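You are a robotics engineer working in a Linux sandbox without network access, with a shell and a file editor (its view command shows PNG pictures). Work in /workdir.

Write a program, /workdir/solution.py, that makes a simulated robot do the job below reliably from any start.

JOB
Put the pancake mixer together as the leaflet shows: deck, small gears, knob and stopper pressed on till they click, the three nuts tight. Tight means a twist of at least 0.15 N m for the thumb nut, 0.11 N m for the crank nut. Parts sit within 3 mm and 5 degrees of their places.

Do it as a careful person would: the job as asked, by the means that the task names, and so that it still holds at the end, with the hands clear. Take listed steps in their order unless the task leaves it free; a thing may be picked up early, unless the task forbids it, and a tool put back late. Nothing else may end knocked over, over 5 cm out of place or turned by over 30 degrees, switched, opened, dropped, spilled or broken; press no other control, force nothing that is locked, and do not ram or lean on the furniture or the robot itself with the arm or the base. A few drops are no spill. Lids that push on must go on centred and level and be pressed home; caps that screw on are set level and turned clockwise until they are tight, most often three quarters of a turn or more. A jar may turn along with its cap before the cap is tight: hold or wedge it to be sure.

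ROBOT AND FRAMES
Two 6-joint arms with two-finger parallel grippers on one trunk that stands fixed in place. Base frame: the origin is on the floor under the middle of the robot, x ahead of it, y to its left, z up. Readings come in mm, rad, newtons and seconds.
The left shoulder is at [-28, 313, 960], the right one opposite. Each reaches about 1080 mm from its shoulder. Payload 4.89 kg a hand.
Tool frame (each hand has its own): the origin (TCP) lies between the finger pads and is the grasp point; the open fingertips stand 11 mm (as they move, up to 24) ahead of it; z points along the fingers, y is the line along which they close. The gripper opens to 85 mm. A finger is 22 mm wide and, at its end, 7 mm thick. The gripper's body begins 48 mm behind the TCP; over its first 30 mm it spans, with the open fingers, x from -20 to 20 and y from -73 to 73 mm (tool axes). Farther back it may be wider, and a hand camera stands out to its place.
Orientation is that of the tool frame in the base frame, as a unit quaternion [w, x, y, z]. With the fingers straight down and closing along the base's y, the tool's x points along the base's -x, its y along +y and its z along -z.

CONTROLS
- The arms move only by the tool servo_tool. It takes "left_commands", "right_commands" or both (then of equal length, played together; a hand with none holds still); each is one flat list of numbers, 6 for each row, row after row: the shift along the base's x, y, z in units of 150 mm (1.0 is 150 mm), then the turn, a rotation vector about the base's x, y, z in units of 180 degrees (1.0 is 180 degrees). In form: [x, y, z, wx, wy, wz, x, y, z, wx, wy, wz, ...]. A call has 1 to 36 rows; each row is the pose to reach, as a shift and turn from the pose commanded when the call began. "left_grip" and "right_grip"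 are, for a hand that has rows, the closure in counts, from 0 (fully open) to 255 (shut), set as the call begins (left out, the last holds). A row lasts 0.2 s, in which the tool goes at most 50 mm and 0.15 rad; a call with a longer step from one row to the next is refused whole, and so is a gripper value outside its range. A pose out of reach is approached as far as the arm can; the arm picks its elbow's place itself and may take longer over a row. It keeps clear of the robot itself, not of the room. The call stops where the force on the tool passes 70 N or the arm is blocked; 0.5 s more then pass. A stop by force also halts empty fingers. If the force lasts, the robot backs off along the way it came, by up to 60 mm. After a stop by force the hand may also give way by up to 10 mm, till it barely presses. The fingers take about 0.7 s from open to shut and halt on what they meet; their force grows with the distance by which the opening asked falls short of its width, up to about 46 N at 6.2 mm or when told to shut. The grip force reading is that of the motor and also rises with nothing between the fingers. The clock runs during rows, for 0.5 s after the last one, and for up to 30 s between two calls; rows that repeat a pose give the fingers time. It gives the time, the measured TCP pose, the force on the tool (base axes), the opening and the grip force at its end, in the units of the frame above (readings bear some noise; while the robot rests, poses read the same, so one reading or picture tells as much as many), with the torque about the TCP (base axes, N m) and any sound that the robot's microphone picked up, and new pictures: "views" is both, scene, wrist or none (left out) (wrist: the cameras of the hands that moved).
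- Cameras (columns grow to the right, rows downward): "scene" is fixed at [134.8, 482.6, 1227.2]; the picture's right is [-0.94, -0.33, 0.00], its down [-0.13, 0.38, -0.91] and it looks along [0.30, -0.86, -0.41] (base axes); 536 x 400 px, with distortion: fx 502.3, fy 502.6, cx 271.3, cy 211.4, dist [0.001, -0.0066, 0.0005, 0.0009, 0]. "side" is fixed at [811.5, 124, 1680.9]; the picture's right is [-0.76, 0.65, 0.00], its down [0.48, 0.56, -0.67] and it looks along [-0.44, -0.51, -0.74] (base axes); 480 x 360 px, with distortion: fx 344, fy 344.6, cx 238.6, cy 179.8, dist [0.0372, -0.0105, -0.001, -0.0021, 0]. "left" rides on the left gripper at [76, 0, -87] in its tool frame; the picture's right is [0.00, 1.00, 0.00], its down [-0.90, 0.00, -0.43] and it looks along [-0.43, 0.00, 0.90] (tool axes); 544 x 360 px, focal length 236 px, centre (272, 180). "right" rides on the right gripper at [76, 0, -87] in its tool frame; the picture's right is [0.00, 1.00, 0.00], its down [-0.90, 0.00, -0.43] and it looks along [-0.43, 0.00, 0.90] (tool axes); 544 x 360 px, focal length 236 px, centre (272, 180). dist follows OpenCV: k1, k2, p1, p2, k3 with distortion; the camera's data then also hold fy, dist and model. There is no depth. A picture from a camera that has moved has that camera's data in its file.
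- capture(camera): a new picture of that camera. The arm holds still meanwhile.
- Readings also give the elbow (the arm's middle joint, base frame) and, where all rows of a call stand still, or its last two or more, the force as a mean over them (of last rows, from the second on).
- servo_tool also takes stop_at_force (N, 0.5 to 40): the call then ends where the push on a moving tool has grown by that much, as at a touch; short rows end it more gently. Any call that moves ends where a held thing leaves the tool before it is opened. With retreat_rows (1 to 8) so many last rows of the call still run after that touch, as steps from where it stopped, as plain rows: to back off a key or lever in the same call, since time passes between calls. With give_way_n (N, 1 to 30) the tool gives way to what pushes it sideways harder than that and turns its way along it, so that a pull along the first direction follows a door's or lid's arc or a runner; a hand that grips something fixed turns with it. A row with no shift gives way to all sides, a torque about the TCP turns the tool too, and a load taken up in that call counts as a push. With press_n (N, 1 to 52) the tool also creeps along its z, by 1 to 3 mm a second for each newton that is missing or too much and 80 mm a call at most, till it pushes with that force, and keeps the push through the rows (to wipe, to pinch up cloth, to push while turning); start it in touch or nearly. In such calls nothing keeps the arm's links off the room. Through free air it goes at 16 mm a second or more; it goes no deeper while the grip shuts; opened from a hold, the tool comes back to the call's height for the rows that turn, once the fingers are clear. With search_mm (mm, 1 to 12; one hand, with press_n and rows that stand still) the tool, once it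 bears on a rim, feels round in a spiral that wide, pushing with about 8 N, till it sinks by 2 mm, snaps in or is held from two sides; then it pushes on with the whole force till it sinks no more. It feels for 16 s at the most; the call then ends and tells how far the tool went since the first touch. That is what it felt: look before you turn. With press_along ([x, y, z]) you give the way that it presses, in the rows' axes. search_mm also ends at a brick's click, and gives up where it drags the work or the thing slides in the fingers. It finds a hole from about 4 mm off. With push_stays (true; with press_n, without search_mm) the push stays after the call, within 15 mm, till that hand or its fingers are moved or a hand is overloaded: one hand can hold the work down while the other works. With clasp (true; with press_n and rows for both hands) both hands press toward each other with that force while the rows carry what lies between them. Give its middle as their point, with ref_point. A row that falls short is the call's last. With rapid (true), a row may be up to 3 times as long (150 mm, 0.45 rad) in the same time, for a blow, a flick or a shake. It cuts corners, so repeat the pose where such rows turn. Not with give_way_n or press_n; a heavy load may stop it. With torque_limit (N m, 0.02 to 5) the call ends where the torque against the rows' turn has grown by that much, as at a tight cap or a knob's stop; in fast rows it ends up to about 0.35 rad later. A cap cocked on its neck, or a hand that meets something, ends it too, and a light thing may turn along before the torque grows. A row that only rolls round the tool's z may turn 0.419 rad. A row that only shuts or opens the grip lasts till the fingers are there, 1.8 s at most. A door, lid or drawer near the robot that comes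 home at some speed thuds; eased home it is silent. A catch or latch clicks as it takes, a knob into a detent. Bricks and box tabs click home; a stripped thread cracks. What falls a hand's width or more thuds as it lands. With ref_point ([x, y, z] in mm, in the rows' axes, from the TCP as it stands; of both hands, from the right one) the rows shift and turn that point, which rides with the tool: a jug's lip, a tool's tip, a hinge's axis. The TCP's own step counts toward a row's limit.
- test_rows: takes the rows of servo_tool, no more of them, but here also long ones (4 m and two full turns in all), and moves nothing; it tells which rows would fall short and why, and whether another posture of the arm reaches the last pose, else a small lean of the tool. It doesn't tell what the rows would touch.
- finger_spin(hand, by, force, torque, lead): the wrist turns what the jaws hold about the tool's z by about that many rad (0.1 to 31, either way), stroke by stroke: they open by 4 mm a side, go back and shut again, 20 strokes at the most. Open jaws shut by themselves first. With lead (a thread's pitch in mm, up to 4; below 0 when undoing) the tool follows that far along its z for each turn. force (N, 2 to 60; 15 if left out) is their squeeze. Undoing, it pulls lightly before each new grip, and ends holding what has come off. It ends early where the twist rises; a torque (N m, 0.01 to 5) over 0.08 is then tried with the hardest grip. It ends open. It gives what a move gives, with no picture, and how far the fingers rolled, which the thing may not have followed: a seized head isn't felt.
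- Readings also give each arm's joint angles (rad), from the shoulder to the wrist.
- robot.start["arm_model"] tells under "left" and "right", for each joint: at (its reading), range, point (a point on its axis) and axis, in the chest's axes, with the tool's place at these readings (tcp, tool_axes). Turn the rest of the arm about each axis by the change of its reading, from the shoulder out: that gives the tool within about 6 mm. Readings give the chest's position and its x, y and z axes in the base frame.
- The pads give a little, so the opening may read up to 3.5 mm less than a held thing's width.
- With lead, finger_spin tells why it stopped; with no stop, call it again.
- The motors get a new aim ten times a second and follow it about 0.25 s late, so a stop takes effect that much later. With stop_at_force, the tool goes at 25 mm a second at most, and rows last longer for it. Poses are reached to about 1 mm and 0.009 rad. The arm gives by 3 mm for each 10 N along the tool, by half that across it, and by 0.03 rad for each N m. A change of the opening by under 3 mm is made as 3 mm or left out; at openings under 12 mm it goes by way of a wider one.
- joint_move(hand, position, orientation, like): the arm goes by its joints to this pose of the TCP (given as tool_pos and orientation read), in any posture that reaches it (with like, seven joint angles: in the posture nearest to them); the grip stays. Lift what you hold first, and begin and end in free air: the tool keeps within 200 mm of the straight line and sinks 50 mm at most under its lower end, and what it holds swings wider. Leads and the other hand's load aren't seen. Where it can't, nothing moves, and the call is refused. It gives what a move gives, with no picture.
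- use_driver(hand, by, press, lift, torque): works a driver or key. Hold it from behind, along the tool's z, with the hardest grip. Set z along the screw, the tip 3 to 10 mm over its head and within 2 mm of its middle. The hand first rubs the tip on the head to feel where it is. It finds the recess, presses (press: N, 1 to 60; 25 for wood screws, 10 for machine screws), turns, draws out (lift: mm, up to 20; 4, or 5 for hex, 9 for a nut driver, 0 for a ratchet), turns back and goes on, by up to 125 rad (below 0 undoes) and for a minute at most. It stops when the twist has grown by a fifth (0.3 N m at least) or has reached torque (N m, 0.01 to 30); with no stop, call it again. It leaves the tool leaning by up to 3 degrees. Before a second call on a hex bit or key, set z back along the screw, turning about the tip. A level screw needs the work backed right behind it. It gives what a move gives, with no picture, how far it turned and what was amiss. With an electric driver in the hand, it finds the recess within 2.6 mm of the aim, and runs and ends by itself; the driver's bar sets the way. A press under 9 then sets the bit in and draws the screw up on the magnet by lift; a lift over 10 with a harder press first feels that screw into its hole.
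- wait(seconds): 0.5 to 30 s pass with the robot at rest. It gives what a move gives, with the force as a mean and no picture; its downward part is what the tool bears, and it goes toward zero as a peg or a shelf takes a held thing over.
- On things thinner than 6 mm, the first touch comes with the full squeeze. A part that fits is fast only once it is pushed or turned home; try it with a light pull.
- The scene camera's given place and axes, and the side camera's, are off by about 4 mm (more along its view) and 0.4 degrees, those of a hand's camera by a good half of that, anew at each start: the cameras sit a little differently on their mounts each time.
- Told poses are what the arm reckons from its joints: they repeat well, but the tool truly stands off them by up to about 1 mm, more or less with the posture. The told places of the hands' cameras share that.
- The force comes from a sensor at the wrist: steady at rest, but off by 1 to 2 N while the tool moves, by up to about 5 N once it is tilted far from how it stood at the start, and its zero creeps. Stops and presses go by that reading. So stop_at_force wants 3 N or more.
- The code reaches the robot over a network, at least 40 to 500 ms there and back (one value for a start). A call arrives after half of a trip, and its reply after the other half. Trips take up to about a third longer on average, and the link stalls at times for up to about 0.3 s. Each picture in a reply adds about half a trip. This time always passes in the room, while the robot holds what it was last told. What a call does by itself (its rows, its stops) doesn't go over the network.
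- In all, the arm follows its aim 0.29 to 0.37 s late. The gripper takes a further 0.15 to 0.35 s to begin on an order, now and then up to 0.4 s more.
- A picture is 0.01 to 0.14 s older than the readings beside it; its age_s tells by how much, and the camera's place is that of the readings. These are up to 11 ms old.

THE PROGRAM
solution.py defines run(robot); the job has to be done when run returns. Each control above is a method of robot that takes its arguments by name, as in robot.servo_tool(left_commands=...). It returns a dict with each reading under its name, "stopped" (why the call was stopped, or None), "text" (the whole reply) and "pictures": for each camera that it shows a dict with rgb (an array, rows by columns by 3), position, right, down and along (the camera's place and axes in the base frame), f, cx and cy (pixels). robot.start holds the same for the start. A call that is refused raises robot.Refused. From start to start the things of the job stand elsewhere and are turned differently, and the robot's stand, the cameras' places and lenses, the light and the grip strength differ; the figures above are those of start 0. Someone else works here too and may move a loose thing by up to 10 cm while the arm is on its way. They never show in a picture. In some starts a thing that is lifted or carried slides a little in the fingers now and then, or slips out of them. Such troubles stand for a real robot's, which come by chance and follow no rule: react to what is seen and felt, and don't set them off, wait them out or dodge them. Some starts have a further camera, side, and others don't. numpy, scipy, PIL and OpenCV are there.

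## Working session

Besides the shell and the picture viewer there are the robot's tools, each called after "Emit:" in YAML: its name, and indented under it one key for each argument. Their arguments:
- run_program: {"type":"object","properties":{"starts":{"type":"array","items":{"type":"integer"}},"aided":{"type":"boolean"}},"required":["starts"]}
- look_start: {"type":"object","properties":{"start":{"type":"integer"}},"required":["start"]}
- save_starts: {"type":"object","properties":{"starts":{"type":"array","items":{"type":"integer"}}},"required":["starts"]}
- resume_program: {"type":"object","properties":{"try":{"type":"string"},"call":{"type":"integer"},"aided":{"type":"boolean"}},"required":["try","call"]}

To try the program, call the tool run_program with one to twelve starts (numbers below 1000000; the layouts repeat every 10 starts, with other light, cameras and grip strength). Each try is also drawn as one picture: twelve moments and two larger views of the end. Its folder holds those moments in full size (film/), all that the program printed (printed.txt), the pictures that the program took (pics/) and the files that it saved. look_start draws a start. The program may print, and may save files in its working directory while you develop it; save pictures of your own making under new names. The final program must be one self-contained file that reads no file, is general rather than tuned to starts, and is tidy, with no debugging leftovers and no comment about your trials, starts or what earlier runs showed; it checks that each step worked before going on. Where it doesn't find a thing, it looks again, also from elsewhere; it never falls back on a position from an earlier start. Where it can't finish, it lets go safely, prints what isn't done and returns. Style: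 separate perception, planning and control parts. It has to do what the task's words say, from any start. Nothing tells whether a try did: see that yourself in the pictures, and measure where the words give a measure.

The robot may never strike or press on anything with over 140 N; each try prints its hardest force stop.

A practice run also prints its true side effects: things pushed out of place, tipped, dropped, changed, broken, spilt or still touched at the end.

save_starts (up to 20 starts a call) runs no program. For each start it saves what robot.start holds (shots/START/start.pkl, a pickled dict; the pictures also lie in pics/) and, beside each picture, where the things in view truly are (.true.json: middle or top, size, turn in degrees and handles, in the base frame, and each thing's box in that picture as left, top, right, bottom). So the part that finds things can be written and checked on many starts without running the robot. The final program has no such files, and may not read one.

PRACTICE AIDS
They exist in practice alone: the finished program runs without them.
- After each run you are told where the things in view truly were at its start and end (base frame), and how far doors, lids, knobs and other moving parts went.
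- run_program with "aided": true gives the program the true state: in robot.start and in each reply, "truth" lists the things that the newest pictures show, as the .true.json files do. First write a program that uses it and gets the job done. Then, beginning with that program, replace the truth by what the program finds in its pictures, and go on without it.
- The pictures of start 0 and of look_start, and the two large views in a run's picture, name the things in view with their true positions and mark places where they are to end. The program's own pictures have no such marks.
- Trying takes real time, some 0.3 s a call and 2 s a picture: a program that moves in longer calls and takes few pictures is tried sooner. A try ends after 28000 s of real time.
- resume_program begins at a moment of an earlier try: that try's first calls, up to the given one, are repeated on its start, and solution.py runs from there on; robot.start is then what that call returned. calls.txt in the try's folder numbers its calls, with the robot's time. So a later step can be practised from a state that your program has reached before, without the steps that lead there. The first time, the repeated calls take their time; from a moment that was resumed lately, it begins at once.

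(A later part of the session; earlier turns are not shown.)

Emit:
run_program:
  starts: [52,56,43,60,67,68]
  aided: true

```text
start 52: the program ran to its end; ended at 1936 s after 804 calls; force stops 0; side effects: none; picture: runs/022_start52/film.png
truly, at the start (base frame, mm): mixer bowl middle [528.0, -470.0, 792.0], turned -166.0 degrees; wire beater middle [672.0, -833.0, 756.0], turned -89.0 degrees; wire beater middle [551.0, -955.0, 756.0], turned -5.0 degrees; large gear wheel middle [363.0, -284.0, 769.0], turned 55.0 degrees; gear cover middle [402.0, -732.0, 767.0], turned -86.0 degrees; crank arm middle [442.0, -920.0, 758.0], turned 2.0 degrees; gear deck middle [560.0, -136.0, 785.0], turned -93.0 degrees; small gear middle [447.0, -262.0, 755.0], turned -92.0 degrees; small gear middle [382.0, -83.0, 751.0], turned -96.0 degrees; thumb nut middle [605.0, -737.0, 757.0], turned -92.0 degrees; thumb nut middle [472.0, -736.0, 757.0], turned 62.0 degrees; crank nut middle [545.0, -718.0, 757.0], turned 41.0 degrees; crank knob middle [503.0, -639.0, 764.0], turned -57.0 degrees; filler stopper middle [512.0, -262.0, 760.0], turned -4.0 degrees; plastic board middle [512.0, -155.0, 744.0], turned -96.0 degrees; plastic board middle [483.0, -767.0, 762.0], turned -86.0 degrees
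truly, at the end (base frame, mm): mixer bowl middle [529.0, -469.0, 792.0], turned -166.0 degrees; wire beater middle [510.0, -505.0, 815.0], turned -76.0 degrees; wire beater middle [548.0, -431.0, 815.0], turned -108.0 degrees; large gear wheel middle [529.0, -468.0, 875.0], turned 52.0 degrees; gear cover middle [529.0, -468.0, 868.0], turned -118.0 degrees; crank arm middle [551.0, -481.0, 902.0], turned -28.0 degrees; gear deck middle [529.0, -469.0, 874.0], turned -118.0 degrees; small gear middle [510.0, -505.0, 864.0], turned -180.0 degrees; small gear middle [548.0, -431.0, 864.0], turned -148.0 degrees; thumb nut middle [561.0, -407.0, 883.0], turned -122.0 degrees; thumb nut middle [496.0, -531.0, 883.0], turned 65.0 degrees; crank nut middle [529.0, -469.0, 909.0], turned 47.0 degrees; crank knob middle [578.0, -495.0, 914.0], turned -40.0 degrees; filler stopper middle [475.0, -441.0, 855.0], turned -32.0 degrees; leaflet middle [803.0, -498.0, 873.0], turned -96.0 degrees; plastic board middle [483.0, -767.0, 762.0], turned -86.0 degrees
0.7 -0.2 -0.9] tq 0.040 op 24.0  
[1778 #738]     tighten {'press_n': 12} [ 528.5 -468.3  927.7] roll -2.69 F [-4.7  0.7 20.4] tq 0.190 op 24.0  
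[1779 #739]     tighten {'press_n': 12} [ 528.6 -468.4  927.7] roll -2.63 F [-2.3  0.3 12. ] tq 0.250 op 24.0  
[1780 #740]     tighten {'press_n': 15} [ 528.6 -468.4  927.6] roll -2.58 F [-2.9  1.  14. ] tq 0.250 op 24.0  
[1798 #749]   assembly True 3 moved [0.4, 0.3] 0.2 q 0.71  true -0.2 -0.9 +0.0 tilt 0 yaw -118
[1798 #749] on seat True crank nut [ 529.  -468.2  907.5] tilt 1.0 yaw 2.6 | true +0.0 -0.8 +1.5 tilt 0 yaw 47 q 0.61 in deck [ 0.  -0.2 62.1] 120.0
[1798 #749] CHECK crank nut True
The crank nut is in place.
[1816 #755]   assembly True 3 moved [-0.2, -0.5] -0.2 q 0.60  true -0.0 -0.4 +0.0 tilt 0 yaw -118
[1816 #755] crank crank arm [ 546.5 -487.7  901.1] tilt 2.4 yaw -48.1 | true -0.5 -0.3 +0.9 tilt 2 yaw -48 in deck 69.6
[1816 #755] ADVANCE knob (resume call 756)
[1816 #755] swing crank arm 20.4
[1834 #761]     swing {} [ 567.  -511.1  925.5] roll 0.39 F [ 0.6 -0.6 -1.1] tq 0.080 op 10.0  
[1856 #770]   assembly True 3 moved [-0.3, 0.1] 0.2 q 0.60  true +0.3 -0.5 +0.0 tilt 0 yaw -118
[1856 #770] crank crank arm [ 551.5 -480.4  901.1] tilt 2.4 yaw -27.7 | true -0.5 -0.6 +0.9 tilt 2 yaw -28 in deck 89.8
[1876 #776] inspect True knob [ 502.5 -638.8  762.3] tilt 0.5 yaw -0.0 | true +0.5 -0.2 +1.7 tilt 0 yaw -57 merits [111.7]
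[1876 #776] take knob band 0 pitch 0 off 0 depth 9.0 open 40.5 goal [ 577.7 -494.1  897.8] tilt 2
[1889 #781]     take {} [ 502.4 -639.   781.5] roll 0.05 F [-0.1 -1.2 -0.1] tq 0.040 op 26.0  
[1904 #790]     lower_into {'stop_at_force': 5.0} [ 580.  -494.8  944.6] roll 0.08 F [ 0.  -0.2 -0.7] tq 0.040 op 26.0 stopped in row 4 (right hand): the for 
[1904 #790]       at [ 0.6 -0.  12.8]
[1906 #791]     press {'press_n': 7} [ 579.1 -495.5  935.9] roll 0.08 F [-0.2 -1.  -1.2] tq 0.040 op 26.0  
[1909 #793]     press {'press_n': 15} [ 579.2 -495.2  929.8] roll 0.08 F [-3.6  0.1 13.8] tq 0.070 op 26.0  heard: snap
[1910 #794]   lowered [-0.6 -0.4 -1.5]
[1932 #802]   assembly True 3 moved [-0.1, 0.0] -0.1 q 0.64  true +0.1 -0.6 +0.0 tilt 0 yaw -118
[1932 #802] crank crank arm [ 552.1 -480.6  901.4] tilt 2.2 yaw -27.7 | true -1.1 -0.4 +0.6 tilt 2 yaw -28 in deck 89.8
[1932 #802] on seat True knob [ 577.7 -494.5  911.7] tilt 2.3 yaw 17.3 | true +0.3 -0.5 +2.3 tilt 2 yaw -40 q 0.66 in deck [ 0.6 54.7 59.4] 134.8
[1932 #802] CHECK knob True
The knob is in place.
The mixer is put together.

start 56: the program ran to its end; ended at 2203 s after 858 calls; force stops 0; side effects: none; picture: runs/022_start56/film.png
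truly, at the start (base frame, mm): mixer bowl middle [402.0, -555.0, 792.0], turned -174.0 degrees; wire beater middle [463.0, -951.0, 802.0], turned -75.0 degrees; wire beater middle [629.0, -778.0, 756.0], turned 97.0 degrees; large gear wheel middle [359.0, -350.0, 774.0], turned -89.0 degrees; gear cover middle [358.0, -754.0, 767.0], turned 95.0 degrees; crank arm middle [457.0, -870.0, 763.0], turned -90.0 degrees; gear deck middle [501.0, -250.0, 785.0], turned 171.0 degrees; small gear middle [312.0, -117.0, 751.0], turned -17.0 degrees; small gear middle [453.0, -401.0, 751.0], turned -179.0 degrees; thumb nut middle [518.0, -838.0, 757.0], turned 179.0 degrees; thumb nut middle [574.0, -896.0, 750.0], turned 62.0 degrees; crank nut middle [307.0, -926.0, 753.0], turned 26.0 degrees; crank knob middle [461.0, -790.0, 764.0], turned -145.0 degrees; filler stopper middle [326.0, -265.0, 760.0], turned 135.0 degrees; plastic board middle [441.0, -253.0, 744.0], turned -89.0 degrees; tea chest middle [851.0, -169.0, 769.0], turned -76.0 degrees
truly, at the end (base frame, mm): mixer bowl middle [397.0, -557.0, 792.0], turned -173.0 degrees; wire beater middle [419.0, -592.0, 815.0], turned -59.0 degrees; wire beater middle [376.0, -521.0, 815.0], turned 7.0 degrees; large gear wheel middle [398.0, -557.0, 875.0], turned -126.0 degrees; gear cover middle [398.0, -557.0, 868.0], turned 121.0 degrees; crank arm middle [376.0, -571.0, 902.0], turned -147.0 degrees; gear deck middle [397.0, -557.0, 874.0], turned 121.0 degrees; small gear middle [376.0, -521.0, 864.0], turned 166.0 degrees; small gear middle [419.0, -592.0, 864.0], turned -44.0 degrees; thumb nut middle [361.0, -497.0, 883.0], turned -137.0 degrees; thumb nut middle [434.0, -617.0, 883.0], turned 71.0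 degrees; crank nut middle [397.0, -557.0, 909.0], turned -111.0 degrees; crank knob middle [351.0, -587.0, 914.0], turned -145.0 degrees; filler stopper middle [449.0, -526.0, 855.0], turned 107.0 degrees; plastic board middle [439.0, -820.0, 762.0], turned -90.0 degrees; leaflet middle [727.0, -531.0, 873.0], turned -94.0 degrees
tq -0.050 op 24.1 stopped in row 7 (right hand): the tor 
[2032 #791]     regrip {} [ 398.6 -557.3  929.2] roll -2.79 F [0.2 0.6 0. ] tq -0.020 op 23.7  
[2034 #792]     tighten {'press_n': 12} [ 398.5 -557.3  929.1] roll -2.69 F [-2.5  2.1 15.5] tq 0.200 op 23.7  
[2035 #793]     tighten {'press_n': 12} [ 398.5 -557.2  929.1] roll -2.63 F [-1.8  2.  10.2] tq 0.250 op 23.7  
[2057 #802]   assembly True 3 moved [-0.9, 1.0] 0.3 q 0.43  true -1.6 -0.5 -0.0 tilt 0 yaw 121
[2057 #802] on seat True crank nut [ 398.2 -556.7  909.1] tilt 2.5 yaw 121.1 | true -1.2 -0.3 -0.1 tilt 0 yaw -111 q 0.41 in deck [ 0.3  0.3 63.6] 0.0
[2057 #802] CHECK crank nut True
The crank nut is in place.
[2075 #808]   assembly True 3 moved [-0.0, -0.9] 0.1 q 0.45  true -1.6 +0.4 -0.0 tilt 0 yaw 121
[2075 #808] crank crank arm [ 374.7 -566.2  901.4] tilt 2.3 yaw -160.6 | true -1.7 +0.2 +0.6 tilt 2 yaw -161 in deck 78.2
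[2075 #808] ADVANCE knob (resume call 809)
[2075 #810] swing crank arm 11.8
[2091 #815]     swing {} [ 345.8 -576.2  926.6] roll -1.30 F [0.6 1.3 0.5] tq 0.020 op 10.0  
[2114 #824]   assembly True 3 moved [0.1, 0.2] 0.0 q 0.49  true -1.7 +0.2 -0.0 tilt 0 yaw 121
[2114 #824] crank crank arm [ 377.2 -570.7  901.6] tilt 2.2 yaw -148.9 | true -1.2 -0.3 +0.4 tilt 2 yaw -149 in deck 89.8
[2136 #830] inspect True knob [ 462.3 -790.2  763.5] tilt 0.0 yaw 0.7 | true -1.3 +0.2 +0.5 tilt 0 yaw -145 merits [99.8]
[2136 #831] take knob band 0 pitch 0 off 0 depth 9.0 open 40.5 goal [ 351.8 -586.   898.4] tilt 2
[2152 #836]     take {} [ 462.2 -790.6  781.8] roll 0.04 F [0.3 1.6 0.1] tq 0.000 op 26.4  
[2169 #844]     lower_into {'stop_at_force': 5.0} [ 351.6 -588.4  945.9] roll 0.06 F [0.3 1.5 0.4] tq 0.010 op 26.4 stopped in row 4 (right hand): the for 
[2169 #844]       at [-0.3 -0.7 14.3]
[2171 #845]     press {'press_n': 7} [ 351.7 -588.7  934.5] roll 0.06 F [0.4 1.3 0. ] tq 0.000 op 26.4  
[2174 #847]     press {'press_n': 15} [ 351.9 -588.5  931. ] roll 0.07 F [-2.7 -0.2 13.4] tq 0.010 op 26.4  heard: snap
[2175 #848]   lowered [-0.1 -0.8 -0.3]
[2198 #856]   assembly True 3 moved [-0.6, 0.2] -0.0 q 0.43  true -1.6 +0.2 -0.0 tilt 0 yaw 121
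[2198 #856] crank crank arm [ 377.1 -571.3  901.7] tilt 2.2 yaw -147.6 | true -1.1 +0.3 +0.3 tilt 2 yaw -147 in deck 91.1
[2198 #856] on seat True knob [ 352.5 -587.   913.2] tilt 2.7 yaw 2.4 | true -1.5 -0.0 +0.8 tilt 2 yaw -145 q 0.58 in deck [-1.5 54.2 60.8] -118.9
[2198 #856] CHECK knob True
The knob is in place.
The mixer is put together.

start 43: the program ran to its end; ended at 1847 s after 755 calls; force stops 0; side effects: none; picture: runs/022_start43/film.png
truly, at the start (base frame, mm): mixer bowl middle [577.0, -442.0, 792.0], turned -2.0 degrees; wire beater middle [579.0, -620.0, 802.0], turned -90.0 degrees; wire beater middle [677.0, -820.0, 756.0], turned 102.0 degrees; large gear wheel middle [394.0, -295.0, 765.0], turned -24.0 degrees; gear cover middle [363.0, -632.0, 764.0], turned -90.0 degrees; crank arm middle [490.0, -862.0, 762.0], turned 77.0 degrees; gear deck middle [522.0, -3.0, 784.0], turned -15.0 degrees; small gear middle [370.0, -8.0, 755.0], turned 81.0 degrees; small gear middle [377.0, -191.0, 755.0], turned 78.0 degrees; thumb nut middle [436.0, -636.0, 757.0], turned -9.0 degrees; thumb nut middle [445.0, -728.0, 757.0], turned -123.0 degrees; crank nut middle [503.0, -697.0, 757.0], turned 65.0 degrees; crank knob middle [635.0, -721.0, 753.0], turned -104.0 degrees; filler stopper middle [446.0, -136.0, 760.0], turned 25.0 degrees; plastic board middle [471.0, -143.0, 744.0], turned -96.0 degrees; plastic board middle [489.0, -720.0, 762.0], turned -90.0 degrees
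truly, at the end (base frame, mm): mixer bowl middle [576.0, -441.0, 792.0], turned -4.0 degrees; wire beater middle [595.0, -479.0, 815.0], turned -93.0 degrees; wire beater middle [557.0, -404.0, 815.0], turned 67.0 degrees; large gear wheel middle [576.0, -441.0, 875.0], turned -41.0 degrees; gear cover middle [576.0, -441.0, 868.0], turned -62.0 degrees; crank arm middle [599.0, -429.0, 902.0], turned 28.0 degrees; gear deck middle [576.0, -441.0, 874.0], turned -63.0 degrees; small gear middle [557.0, -404.0, 864.0], turned -33.0 degrees; small gear middle [595.0, -479.0, 864.0], turned 28.0 degrees; thumb nut middle [608.0, -504.0, 883.0], turned 32.0 degrees; thumb nut middle [544.0, -379.0, 883.0], turned -51.0 degrees; crank nut middle [576.0, -441.0, 909.0], turned 153.0 degrees; crank knob middle [625.0, -415.0, 914.0], turned -122.0 degrees; filler stopper middle [523.0, -469.0, 855.0], turned -23.0 degrees; leaflet middle [794.0, -442.0, 873.0], turned -88.0 degrees; plastic board middle [471.0, -143.0, 744.0], turned -96.0 degrees
down {'stop_at_force': 5.0} [ 558.5 -797.9  777.1] roll -0.00 F [-1.2  3.5 -0.3] tq -0.140 op 25.9 stopped in row 10 (right hand): the fo 
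[1689 #692]   assembly True 3 moved [0.0, -0.1] 0.2 q 0.58  true +0.2 +0.3 -0.0 tilt 0 yaw -63
[1689 #692] crank crank arm [ 598.1 -429.3  901.9] tilt 2.1 yaw 27.2 | true -0.1 +0.3 +0.1 tilt 2 yaw 27 in deck 89.8
[1689 #692] ADVANCE knob (resume call 693)
[1707 #698] inspect True knob [ 568.7 -809.7  763.5] tilt 0.0 yaw 0.3 | true +0.3 +0.7 +0.5 tilt 0 yaw -154 merits [107.1]
[1707 #698] take knob band 0 pitch 0 off 0 depth 9.0 open 40.5 goal [ 624.5 -415.8  898.8] tilt 2
[1720 #703]     take {} [ 568.9 -809.6  782.2] roll -0.08 F [-0.6  0.4  0. ] tq 0.020 op 26.4  
[1729 #707]   SLID 19.3 knob [ 623.2 -415.1  945.9] tilt 6.7 yaw 27.1 | true -6.2 +2.1 +10.1 tilt 7 yaw -123
Trying again: the knob has slid in the fingers.
[1743 #714]     put_down {'stop_at_force': 5.0} [ 567.  -808.5  794.5] roll -0.09 F [-0.2  0.6  0.1] tq 0.000 op 25.9 stopped in row 12 (right hand): the fo 
[1764 #722]   assembly True 3 moved [-0.2, 0.1] -0.1 q 0.51  true +0.5 +0.3 -0.0 tilt 0 yaw -63
[1764 #722] crank crank arm [ 598.1 -429.2  901.8] tilt 2.2 yaw 27.3 | true -0.1 +0.2 +0.2 tilt 2 yaw 27 in deck 90.0
[1764 #722] ADVANCE knob (resume call 723)
[1784 #728] inspect True knob [ 566.5 -808.6  763.6] tilt 0.0 yaw 0.0 | true -0.5 +0.6 +0.4 tilt 0 yaw -150 merits [112.3]
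[1784 #728] take knob band 0 pitch 0 off 0 depth 9.0 open 40.5 goal [ 624.5 -415.6  898.6] tilt 2
[1797 #733]     take {} [ 566.3 -808.4  781.7] roll -0.08 F [-0.8 -0.2  0.3] tq -0.010 op 25.6  
[1816 #742]     lower_into {'stop_at_force': 5.0} [ 626.3 -415.1  932.5] roll 0.09 F [-1.4  0.4  1.1] tq 0.020 op 25.6 stopped in row 12 (right hand): the fo 
[1816 #742]       at [0.7 0.1 0.8]
[1818 #743]     press {'press_n': 15} [ 626.6 -415.3  931.4] roll 0.09 F [-3.3  0.3 14.7] tq 0.000 op 25.6  
[1820 #744]     press {'press_n': 30} [ 626.2 -415.6  922. ] roll 0.09 F [-1.9 -0.9 19.9] tq 0.040 op 25.6  heard: snap
[1821 #745]   lowered [ 0.5 -0.4 -9.2]
[1843 #753]   assembly True 3 moved [0.1, -0.0] 0.1 q 0.54  true +0.2 +0.3 -0.0 tilt 0 yaw -63
[1843 #753] crank crank arm [ 598.8 -429.2  902.2] tilt 2.0 yaw 27.4 | true +0.2 +0.2 -0.2 tilt 2 yaw 28 in deck 90.2
[1843 #753] on seat True knob [ 625.1 -416.   913.1] tilt 2.0 yaw 27.4 | true -0.1 +1.0 +0.9 tilt 2 yaw -122 q 0.62 in deck [ 0.1 54.9 60.7] 90.2
[1843 #753] CHECK knob True
The knob is in place.
The mixer is put together.

start 60: the program ran to its end; ended at 1683 s after 738 calls; force stops 0; side effects: none; picture: runs/022_start60/film.png
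truly, at the start (base frame, mm): mixer bowl middle [429.0, -407.0, 792.0], turned -101.0 degrees; wire beater middle [624.0, -718.0, 756.0], turned -82.0 degrees; wire beater middle [344.0, -844.0, 802.0], turned -84.0 degrees; large gear wheel middle [544.0, -244.0, 774.0], turned 21.0 degrees; gear cover middle [346.0, -622.0, 767.0], turned -135.0 degrees; crank arm middle [507.0, -861.0, 762.0], turned -92.0 degrees; gear deck middle [528.0, -71.0, 785.0], turned 63.0 degrees; small gear middle [342.0, -14.0, 755.0], turned -117.0 degrees; small gear middle [355.0, -129.0, 755.0], turned 115.0 degrees; thumb nut middle [417.0, -756.0, 757.0], turned 124.0 degrees; thumb nut middle [401.0, -820.0, 757.0], turned -27.0 degrees; crank nut middle [462.0, -591.0, 757.0], turned 17.0 degrees; crank knob middle [481.0, -749.0, 764.0], turned 135.0 degrees; filler stopper middle [461.0, -257.0, 760.0], turned -154.0 degrees; plastic board middle [438.0, -147.0, 744.0], turned -94.0 degrees; plastic board middle [439.0, -720.0, 762.0], turned -90.0 degrees
truly, at the end (base frame, mm): mixer bowl middle [428.0, -408.0, 792.0], turned -102.0 degrees; wire beater middle [450.0, -372.0, 815.0], turned 131.0 degrees; wire beater middle [407.0, -443.0, 815.0], turned 7.0 degrees; large gear wheel middle [428.0, -408.0, 875.0], turned 28.0 degrees; gear cover middle [428.0, -408.0, 868.0], turned -121.0 degrees; crank arm middle [406.0, -395.0, 902.0], turned 148.0 degrees; gear deck middle [428.0, -408.0, 874.0], turned 59.0 degrees; small gear middle [407.0, -443.0, 864.0], turned -121.0 degrees; small gear middle [450.0, -372.0, 864.0], turned 28.0 degrees; thumb nut middle [464.0, -348.0, 883.0], turned 152.0 degrees; thumb nut middle [393.0, -468.0, 883.0], turned -14.0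 degrees; crank nut middle [428.0, -408.0, 909.0], turned 32.0 degrees; crank knob middle [381.0, -379.0, 914.0], turned 180.0 degrees; filler stopper middle [480.0, -438.0, 855.0], turned -155.0 degrees; plastic board middle [438.0, -147.0, 744.0], turned -94.0 degrees; leaflet middle [700.0, -456.0, 873.0], turned -91.0 degrees
0 op 23.9 stopped in row 7 (right hand): the tor 
[1525 #671]     regrip {} [ 428.7 -408.6  928.5] roll -2.81 F [-1.  -1.4  1.4] tq 0.010 op 23.9  
[1526 #672]     tighten {'press_n': 12} [ 428.6 -408.7  928.5] roll -2.71 F [-2.8  0.1 13.5] tq 0.200 op 23.9  
[1527 #673]     tighten {'press_n': 12} [ 428.6 -408.7  928.5] roll -2.65 F [-2.3 -0.2 10.6] tq 0.190 op 23.9  
[1545 #682]   assembly True 3 moved [-0.7, 0.0] -0.4 q 0.63  true -0.0 +0.3 -0.0 tilt 0 yaw 59
[1545 #682] on seat True crank nut [ 428.1 -408.3  909. ] tilt 1.2 yaw 14.2 | true -0.1 +0.3 +0.0 tilt 0 yaw 32 q 0.56 in deck [ 0.1  0.2 63.4] -45.0
[1545 #682] CHECK crank nut True
The crank nut is in place.
[1564 #688]   assembly True 3 moved [-0.1, -0.1] -0.1 q 0.61  true +0.0 +0.4 -0.0 tilt 0 yaw 59
[1564 #688] crank crank arm [ 409.1 -390.8  902. ] tilt 2.1 yaw 136.4 | true -0.1 +0.8 +0.0 tilt 2 yaw 136 in deck 77.3
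[1564 #688] ADVANCE knob (resume call 689)
[1564 #690] swing crank arm 12.7
[1580 #695]     swing {} [ 387.7 -368.8  926.3] roll 0.51 F [-0.5  0.6 -0.6] tq 0.000 op 9.9  
[1602 #704]   assembly True 3 moved [0.0, 0.0] 0.1 q 0.61  true +0.0 +0.4 -0.0 tilt 0 yaw 59
[1602 #704] crank crank arm [ 406.  -395.4  901.7] tilt 2.1 yaw 148.4 | true +0.0 +0.4 +0.3 tilt 2 yaw 148 in deck 89.1
[1621 #710] inspect True knob [ 480.8 -749.4  763.5] tilt 0.0 yaw -0.2 | true +0.2 +0.4 +0.5 tilt 0 yaw 135 merits [118.3]
[1621 #711] take knob band 0 pitch 0 off 0 depth 9.0 open 40.5 goal [ 380.7 -379.8  898.6] tilt 2
[1634 #716]     take {} [ 481.2 -749.4  782.9] roll -0.12 F [-0.4  0.7  0.3] tq -0.010 op 26.7  
[1654 #725]     lower_into {'stop_at_force': 5.0} [ 380.2 -379.6  932.7] roll 0.00 F [-0.3  0.4  1.2] tq 0.000 op 26.5 stopped in row 13 (right hand): the fo 
[1654 #725]       at [-0.1 -0.3 -0.1]
[1656 #726]     press {'press_n': 15} [ 380.9 -379.3  931.7] roll 0.01 F [-3.5  2.  15.7] tq -0.010 op 26.5  
[1657 #727]     press {'press_n': 30} [ 381.6 -379.   925.7] roll 0.00 F [-2.8  3.6 21.4] tq 0.050 op 26.0  heard: snap
[1658 #728]   lowered [ 1.8 -0.1 -7.7]
[1678 #736]   assembly True 3 moved [-0.2, -0.3] -0.0 q 0.58  true +0.0 +0.7 -0.0 tilt 0 yaw 59
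[1678 #736] crank crank arm [ 406.  -395.3  901.8] tilt 2.1 yaw 147.3 | true +0.0 +0.3 +0.2 tilt 2 yaw 148 in deck 88.2
[1678 #736] on seat True knob [ 381.  -379.5  913.4] tilt 1.6 yaw 27.3 | true +0.0 +0.5 +0.6 tilt 2 yaw 180 q 0.75 in deck [ 1.  54.9 61.1] -31.8
[1678 #736] CHECK knob True
The knob is in place.
The mixer is put together.

start 67: the program ran to its end; ended at 1476 s after 704 calls; force stops 0; side effects: none; picture: runs/022_start67/film.png
truly, at the start (base frame, mm): mixer bowl middle [412.0, -462.0, 792.0], turned 132.0 degrees; wire beater middle [482.0, -644.0, 802.0], turned 128.0 degrees; wire beater middle [565.0, -703.0, 802.0], turned 91.0 degrees; large gear wheel middle [315.0, -261.0, 774.0], turned -102.0 degrees; gear cover middle [375.0, -731.0, 767.0], turned -86.0 degrees; crank arm middle [477.0, -815.0, 763.0], turned -86.0 degrees; gear deck middle [499.0, -80.0, 785.0], turned 31.0 degrees; small gear middle [309.0, -192.0, 751.0], turned 0.0 degrees; small gear middle [421.0, -274.0, 755.0], turned 72.0 degrees; thumb nut middle [555.0, -799.0, 757.0], turned -133.0 degrees; thumb nut middle [436.0, -892.0, 757.0], turned -51.0 degrees; crank nut middle [338.0, -912.0, 754.0], turned -8.0 degrees; crank knob middle [462.0, -715.0, 764.0], turned 102.0 degrees; filler stopper middle [526.0, -270.0, 760.0], turned 162.0 degrees; plastic board middle [444.0, -166.0, 744.0], turned -93.0 degrees; tea chest middle [891.0, -65.0, 769.0], turned -90.0 degrees
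truly, at the end (base frame, mm): mixer bowl middle [410.0, -462.0, 792.0], turned 132.0 degrees; wire beater middle [424.0, -501.0, 815.0], turned 131.0 degrees; wire beater middle [395.0, -422.0, 815.0], turned 96.0 degrees; large gear wheel middle [409.0, -461.0, 875.0], turned -148.0 degrees; gear cover middle [410.0, -461.0, 868.0], turned -70.0 degrees; crank arm middle [434.0, -453.0, 902.0], turned 19.0 degrees; gear deck middle [410.0, -462.0, 874.0], turned -70.0 degrees; small gear middle [395.0, -422.0, 864.0], turned -116.0 degrees; small gear middle [424.0, -501.0, 864.0], turned 33.0 degrees; thumb nut middle [434.0, -527.0, 883.0], turned -119.0 degrees; thumb nut middle [386.0, -396.0, 883.0], turned -15.0 degrees; crank nut middle [410.0, -462.0, 909.0], turned 113.0 degrees; crank knob middle [462.0, -443.0, 914.0], turned 121.0 degrees; filler stopper middle [353.0, -482.0, 855.0], turned 123.0 degrees; leaflet middle [732.0, -493.0, 873.0], turned -81.0 degrees; plastic board middle [444.0, -166.0, 744.0], turned -93.0 degrees
 410.8 -462.1  930.8] roll -2.70 F [-3.9  1.1 15.4] tq 0.280 op 24.5  
[1338 #635]     tighten {'press_n': 12} [ 410.9 -462.3  930.6] roll -2.63 F [-3.2  0.5 12.4] tq 0.220 op 24.0  
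[1356 #644]   assembly True 3 moved [-1.0, 0.1] 0.7 q 0.45  true -0.9 -0.7 -0.0 tilt 0 yaw -70
[1356 #644] on seat True crank nut [ 410.4 -461.1  909.2] tilt 1.4 yaw 94.9 | true -0.4 -0.9 -0.2 tilt 0 yaw 113 q 0.50 in deck [-0.5 -0.3 63.7] 165.0
[1356 #644] CHECK crank nut True
The crank nut is in place.
[1371 #650]   assembly True 3 moved [-0.4, 0.6] 0.1 q 0.62  true -0.5 -1.2 -0.0 tilt 0 yaw -70
[1371 #650] crank crank arm [ 435.5 -456.7  901.8] tilt 2.1 yaw 9.4 | true -0.5 -0.3 +0.2 tilt 2 yaw 10 in deck 79.5
[1371 #650] ADVANCE knob (resume call 651)
[1371 #652] swing crank arm 10.5
[1383 #657]     swing {} [ 465.8 -452.3  927.1] roll -0.57 F [-0.8  0.2  0.1] tq 0.050 op 10.0  
[1400 #666]   assembly True 3 moved [-0.0, 0.2] 0.1 q 0.50  true -0.5 -1.5 -0.0 tilt 0 yaw -70
[1400 #666] crank crank arm [ 434.3 -451.9  902. ] tilt 2.0 yaw 19.3 | true -0.3 -1.1 +0.0 tilt 2 yaw 20 in deck 89.3
[1417 #672] inspect True knob [ 463.2 -715.7  763.6] tilt 0.0 yaw -0.1 | true -1.2 +0.7 +0.4 tilt 0 yaw 102 merits [115.2]
[1417 #673] take knob band 0 pitch 0 off 0 depth 9.0 open 40.5 goal [ 462.3 -442.1  898.9] tilt 2
[1428 #678]     take {} [ 462.9 -716.1  781.3] roll -0.12 F [-0.3  0.4  0.5] tq 0.040 op 26.4  
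[1443 #687]     lower_into {'stop_at_force': 5.0} [ 464.5 -442.   945.2] roll 0.07 F [-1.2  0.   1.1] tq 0.040 op 26.4 stopped in row 3 (right hand): the for 
[1443 #687]       at [ 0.6  0.4 13.7]
[1445 #688]     press {'press_n': 7} [ 464.7 -442.   944.8] roll 0.07 F [-2.2  0.   6.9] tq 0.040 op 26.4  
[1451 #692]     lower_into {'stop_at_force': 5.0} [ 463.1 -442.7  931.9] roll 0.07 F [-0.5  0.4  1.5] tq 0.040 op 26.4 stopped in row 13 (right hand): the fo 
[1451 #692]       at [-0.5 -0.5  0.4]
[1453 #693]     press {'press_n': 15} [ 463.4 -442.9  930. ] roll 0.07 F [-3.   0.8 15.5] tq 0.020 op 26.4  heard: snap
[1454 #694]   lowered [-0.6 -1.  -0.7]
[1472 #702]   assembly True 3 moved [-0.1, 0.1] 0.0 q 0.54  true -0.5 -1.4 -0.0 tilt 0 yaw -70
[1472 #702] crank crank arm [ 435.  -452.2  902.3] tilt 2.0 yaw 19.7 | true -1.0 -0.8 -0.3 tilt 2 yaw 19 in deck 89.7
[1472 #702] on seat True knob [ 462.2 -443.   913.4] tilt 2.0 yaw 19.7 | true -0.2 +0.0 +0.6 tilt 2 yaw 121 q 0.63 in deck [ 1.2 54.1 61. ] 89.7
[1472 #702] CHECK knob True
The knob is in place.
The mixer is put together.

start 68: the program ran to its end; ended at 1458 s after 635 calls; force stops 0; side effects: none; picture: runs/022_start68/film.png
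truly, at the start (base frame, mm): mixer bowl middle [484.0, -484.0, 792.0], turned 97.0 degrees; wire beater middle [599.0, -692.0, 802.0], turned -97.0 degrees; wire beater middle [489.0, -844.0, 802.0], turned -86.0 degrees; large gear wheel middle [424.0, -290.0, 774.0], turned 160.0 degrees; gear cover middle [425.0, -733.0, 767.0], turned -97.0 degrees; crank arm middle [511.0, -913.0, 763.0], turned 167.0 degrees; gear deck middle [532.0, -111.0, 785.0], turned -159.0 degrees; small gear middle [496.0, -280.0, 755.0], turned 100.0 degrees; small gear middle [335.0, -142.0, 746.0], turned 38.0 degrees; thumb nut middle [512.0, -771.0, 757.0], turned 26.0 degrees; thumb nut middle [594.0, -895.0, 757.0], turned -169.0 degrees; crank nut middle [366.0, -891.0, 757.0], turned -163.0 degrees; crank knob middle [544.0, -822.0, 764.0], turned 25.0 degrees; filler stopper middle [593.0, -342.0, 756.0], turned -177.0 degrees; plastic board middle [483.0, -191.0, 744.0], turned -93.0 degrees
truly, at the end (base frame, mm): mixer bowl middle [484.0, -484.0, 792.0], turned 96.0 degrees; wire beater middle [465.0, -446.0, 815.0], turned -87.0 degrees; wire beater middle [501.0, -522.0, 815.0], turned -61.0 degrees; large gear wheel middle [483.0, -484.0, 875.0], turned 122.0 degrees; gear cover middle [484.0, -484.0, 868.0], turned -65.0 degrees; crank arm middle [460.0, -495.0, 902.0], turned -155.0 degrees; gear deck middle [484.0, -484.0, 874.0], turned 116.0 degrees; small gear middle [465.0, -446.0, 864.0], turned 71.0 degrees; small gear middle [501.0, -522.0, 864.0], turned -80.0 degrees; thumb nut middle [453.0, -421.0, 883.0], turned 36.0 degrees; thumb nut middle [514.0, -548.0, 883.0], turned -160.0 degrees; crank nut middle [484.0, -484.0, 909.0], turned -57.0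 degrees; crank knob middle [433.0, -508.0, 914.0], turned 36.0 degrees; filler stopper middle [538.0, -459.0, 855.0], turned -90.0 degrees; plastic board middle [498.0, -781.0, 762.0], turned -97.0 degrees; leaflet middle [800.0, -448.0, 873.0], turned -86.0 degrees
 stopped in row 8 (right hand): the tor 
[1315 #567]     regrip {} [ 483.5 -484.7  929.3] roll -2.81 F [-0.6 -0.3  0.6] tq -0.040 op 24.0  
[1316 #568]     tighten {'press_n': 12} [ 483.7 -485.   929. ] roll -2.70 F [-2.7 -2.  14. ] tq 0.150 op 23.2  
[1317 #569]     tighten {'press_n': 12} [ 483.7 -485.   929. ] roll -2.64 F [-3.3 -2.2 11.6] tq 0.180 op 23.2  
[1336 #578]   assembly True 3 moved [-0.3, -0.4] 0.1 q 0.65  true +1.0 -0.0 -0.0 tilt 0 yaw 116
[1336 #578] on seat True crank nut [ 482.9 -483.8  908.6] tilt 0.9 yaw 100.7 | true +1.1 -0.2 +0.4 tilt 0 yaw -57 q 0.57 in deck [ 0.3  0.  63.1] -15.0
[1336 #578] CHECK crank nut True
The crank nut is in place.
[1352 #584]   assembly True 3 moved [-0.1, 0.4] -0.2 q 0.54  true +1.2 -0.4 -0.0 tilt 0 yaw 116
[1352 #584] crank crank arm [ 459.1 -493.   902.1] tilt 2.0 yaw -159.1 | true +0.9 -0.0 -0.1 tilt 2 yaw -159 in deck 85.3
[1352 #584] ADVANCE knob (resume call 585)
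[1352 #586] swing crank arm 4.7
[1364 #591]     swing {} [ 430.9 -504.2  927.2] roll -0.98 F [0.  0.4 0.4] tq -0.020 op 10.0  
[1383 #600]   assembly True 3 moved [0.0, 0.2] -0.1 q 0.67  true +1.2 -0.7 -0.0 tilt 0 yaw 116
[1383 #600] crank crank arm [ 459.4 -494.5  901.9] tilt 2.2 yaw -154.6 | true +0.6 -0.5 +0.1 tilt 2 yaw -155 in deck 89.9
[1400 #606] inspect True knob [ 543.8 -821.2  763.5] tilt 0.0 yaw 0.0 | true +0.2 -0.8 +0.5 tilt 0 yaw 25 merits [117.8]
[1400 #607] take knob band 0 pitch 0 off 0 depth 9.0 open 40.5 goal [ 432.6 -507.2  898.8] tilt 2
[1412 #612]     take {} [ 543.4 -820.7  782.4] roll -0.12 F [-0.6  0.1  0.9] tq -0.010 op 26.4  
[1428 #621]     lower_into {'stop_at_force': 5.0} [ 430.8 -508.4  945. ] roll -0.01 F [-0.2  0.4  0.8] tq -0.010 op 26.4 stopped in row 4 (right hand): the for 
[1428 #621]       at [-0.6 -0.4 12.5]
[1430 #622]     press {'press_n': 7} [ 430.6 -507.7  937.2] roll -0.02 F [0.5 0.  0.5] tq -0.020 op 26.4  
[1433 #624]     press {'press_n': 15} [ 431.4 -508.   930.9] roll -0.01 F [-2.   0.9 14.1] tq 0.000 op 26.0  heard: snap
[1434 #625]   lowered [-0.  -0.  -1.3]
[1453 #633]   assembly True 3 moved [0.0, -0.1] -0.1 q 0.67  true +1.0 -0.3 -0.0 tilt 0 yaw 116
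[1453 #633] crank crank arm [ 459.6 -494.8  902.3] tilt 1.8 yaw -154.3 | true +0.4 -0.2 -0.3 tilt 2 yaw -155 in deck 90.2
[1453 #633] on seat True knob [ 432.7 -507.5  913.2] tilt 2.2 yaw 10.7 | true +0.3 -0.5 +0.8 tilt 2 yaw 36 q 0.76 in deck [ 0.2 55.1 60.8] -104.8
[1453 #633] CHECK knob True
The knob is in place.
The mixer is put together.
```

```bash
cd /workdir; cp -r src /tmp/src_022; mkdir -p keep; cp -r src keep/src_022; for s in 52 56 43 60 67 68; do echo "== $s"; grep -n "Trying\|NOT THERE\|SLID\|inspect False\|assembly False\|CHECK.*False\|on seat False\|Traceback" runs/022_start$s/printed.txt | cut -c1-150; grep -c barred runs/022_start$s/printed.txt; done
```

```text
== 52
68:[ 639 #257]   SLID 1.6 small gear [ 509.  -506.4  881.3] tilt 0.1 yaw -64.4 | true +1.0 -1.6 +0.7 tilt 0 yaw 174
121:[ 957 #394]   SLID 5.4 cover [ 528.2 -470.1  947.9] tilt 0.8 yaw 63.7 | true -0.2 +0.1 +1.1 tilt 1 yaw -116
122:Trying again: the cover has slid in the fingers.
212:Trying again: there is no clear way for the arm.
217:Trying again: there is no clear way for the arm.
1
== 56
2:[ 168 #56]   assembly False 3 moved [0.0, 0.0] 0.0 q 0.11  true -0.9 +3.7 -0.5 tilt 0 yaw -174
8:[ 210 #71]   SLID 42.9 deck [ 404.1 -554.7  890.2] tilt 0.6 yaw 120.2 | true -1.1 +0.7 +0.8 tilt 0 yaw 120
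9:Trying again: the deck has slid in the fingers.
11:[ 250 #86]   assembly False 3 moved [0.0, 0.0] 0.0 q 0.32  true -1.5 +0.3 -0.5 tilt 0 yaw -174
29:[ 373 #133]   SLID 1.5 stopper [ 455.4 -525.   948.7] tilt 2.5 yaw -30.1 | true -0.4 -0.0 -1.7 tilt 0 yaw 106
30:[ 379 #135]   SLID 2.1 stopper [ 456.1 -525.2  864.7] tilt 2.3 yaw -30.1 | true -1.1 +0.2 +1.3 tilt 3 yaw 106
72:[ 708 #258]   SLID 7.1 small gear [ 506.9 -356.6  799.7] tilt 89.8 yaw -164.8 | true -2.9 +0.6 +47.3 tilt 92 yaw -2
78:Trying again: the small gear has slipped out of the fingers.
80:[ 795 #287] on seat False small gear [ 382.4 -517.   864.2] tilt 0.0 yaw -90.5 | true +128.6 +157.0 -109.2 tilt 0 yaw -9 q 0.12 in deck [42.   0.  
86:[ 854 #311] on seat False small gear [ 382.4 -517.   864.2] tilt 0.0 yaw -90.5 | true +128.6 +157.0 -109.2 tilt 0 yaw -9 q 0.12 in deck [42.   0.  
91:[ 899 #328]   SLID 2.2 small gear [ 381.7 -517.6  943.5] tilt 0.2 yaw -75.4 | true -0.7 -0.4 +0.5 tilt 0 yaw 165
100:[ 941 #346] CHECK small gear False
105:[ 972 #357]   assembly False 3 moved [0.0, 0.0] 0.0 q 0.42  true -1.1 -0.5 -0.0 tilt 0 yaw 120
110:[ 972 #357] on seat False small gear [ 424.4 -590.   864.2] tilt 0.0 yaw -90.5 | true -42.4 +72.0 -0.2 tilt 0 yaw 165 q 0.09 in deck [-42.   -0.  
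216:[1585 #611]   SLID 1.7 thumb nut [ 434.5 -614.6  942.2] tilt 0.1 yaw 12.4 | true -1.5 +0.6 +1.8 tilt 0 yaw 28
0
== 43
96:[ 780 #314]   SLID 2.2 cover [ 577.3 -441.7  952.5] tilt 0.6 yaw 117.4 | true -1.3 +0.7 +0.5 tilt 0 yaw -62
243:Trying again: there is no clear way for the arm.
257:[1729 #707]   SLID 19.3 knob [ 623.2 -415.1  945.9] tilt 6.7 yaw 27.1 | true -6.2 +2.1 +10.1 tilt 7 yaw -123
258:Trying again: the knob has slid in the fingers.
0
== 60
60:[ 583 #240]   SLID 1.5 small gear [ 451.6 -370.6  882.6] tilt 1.2 yaw -125.8 | true -0.6 -0.4 -0.6 tilt 1 yaw 23
184:Trying again: there is no clear way for the arm.
0
== 67
99:Trying again: the fingers did not get hold of the cover.
0
== 68
0
```

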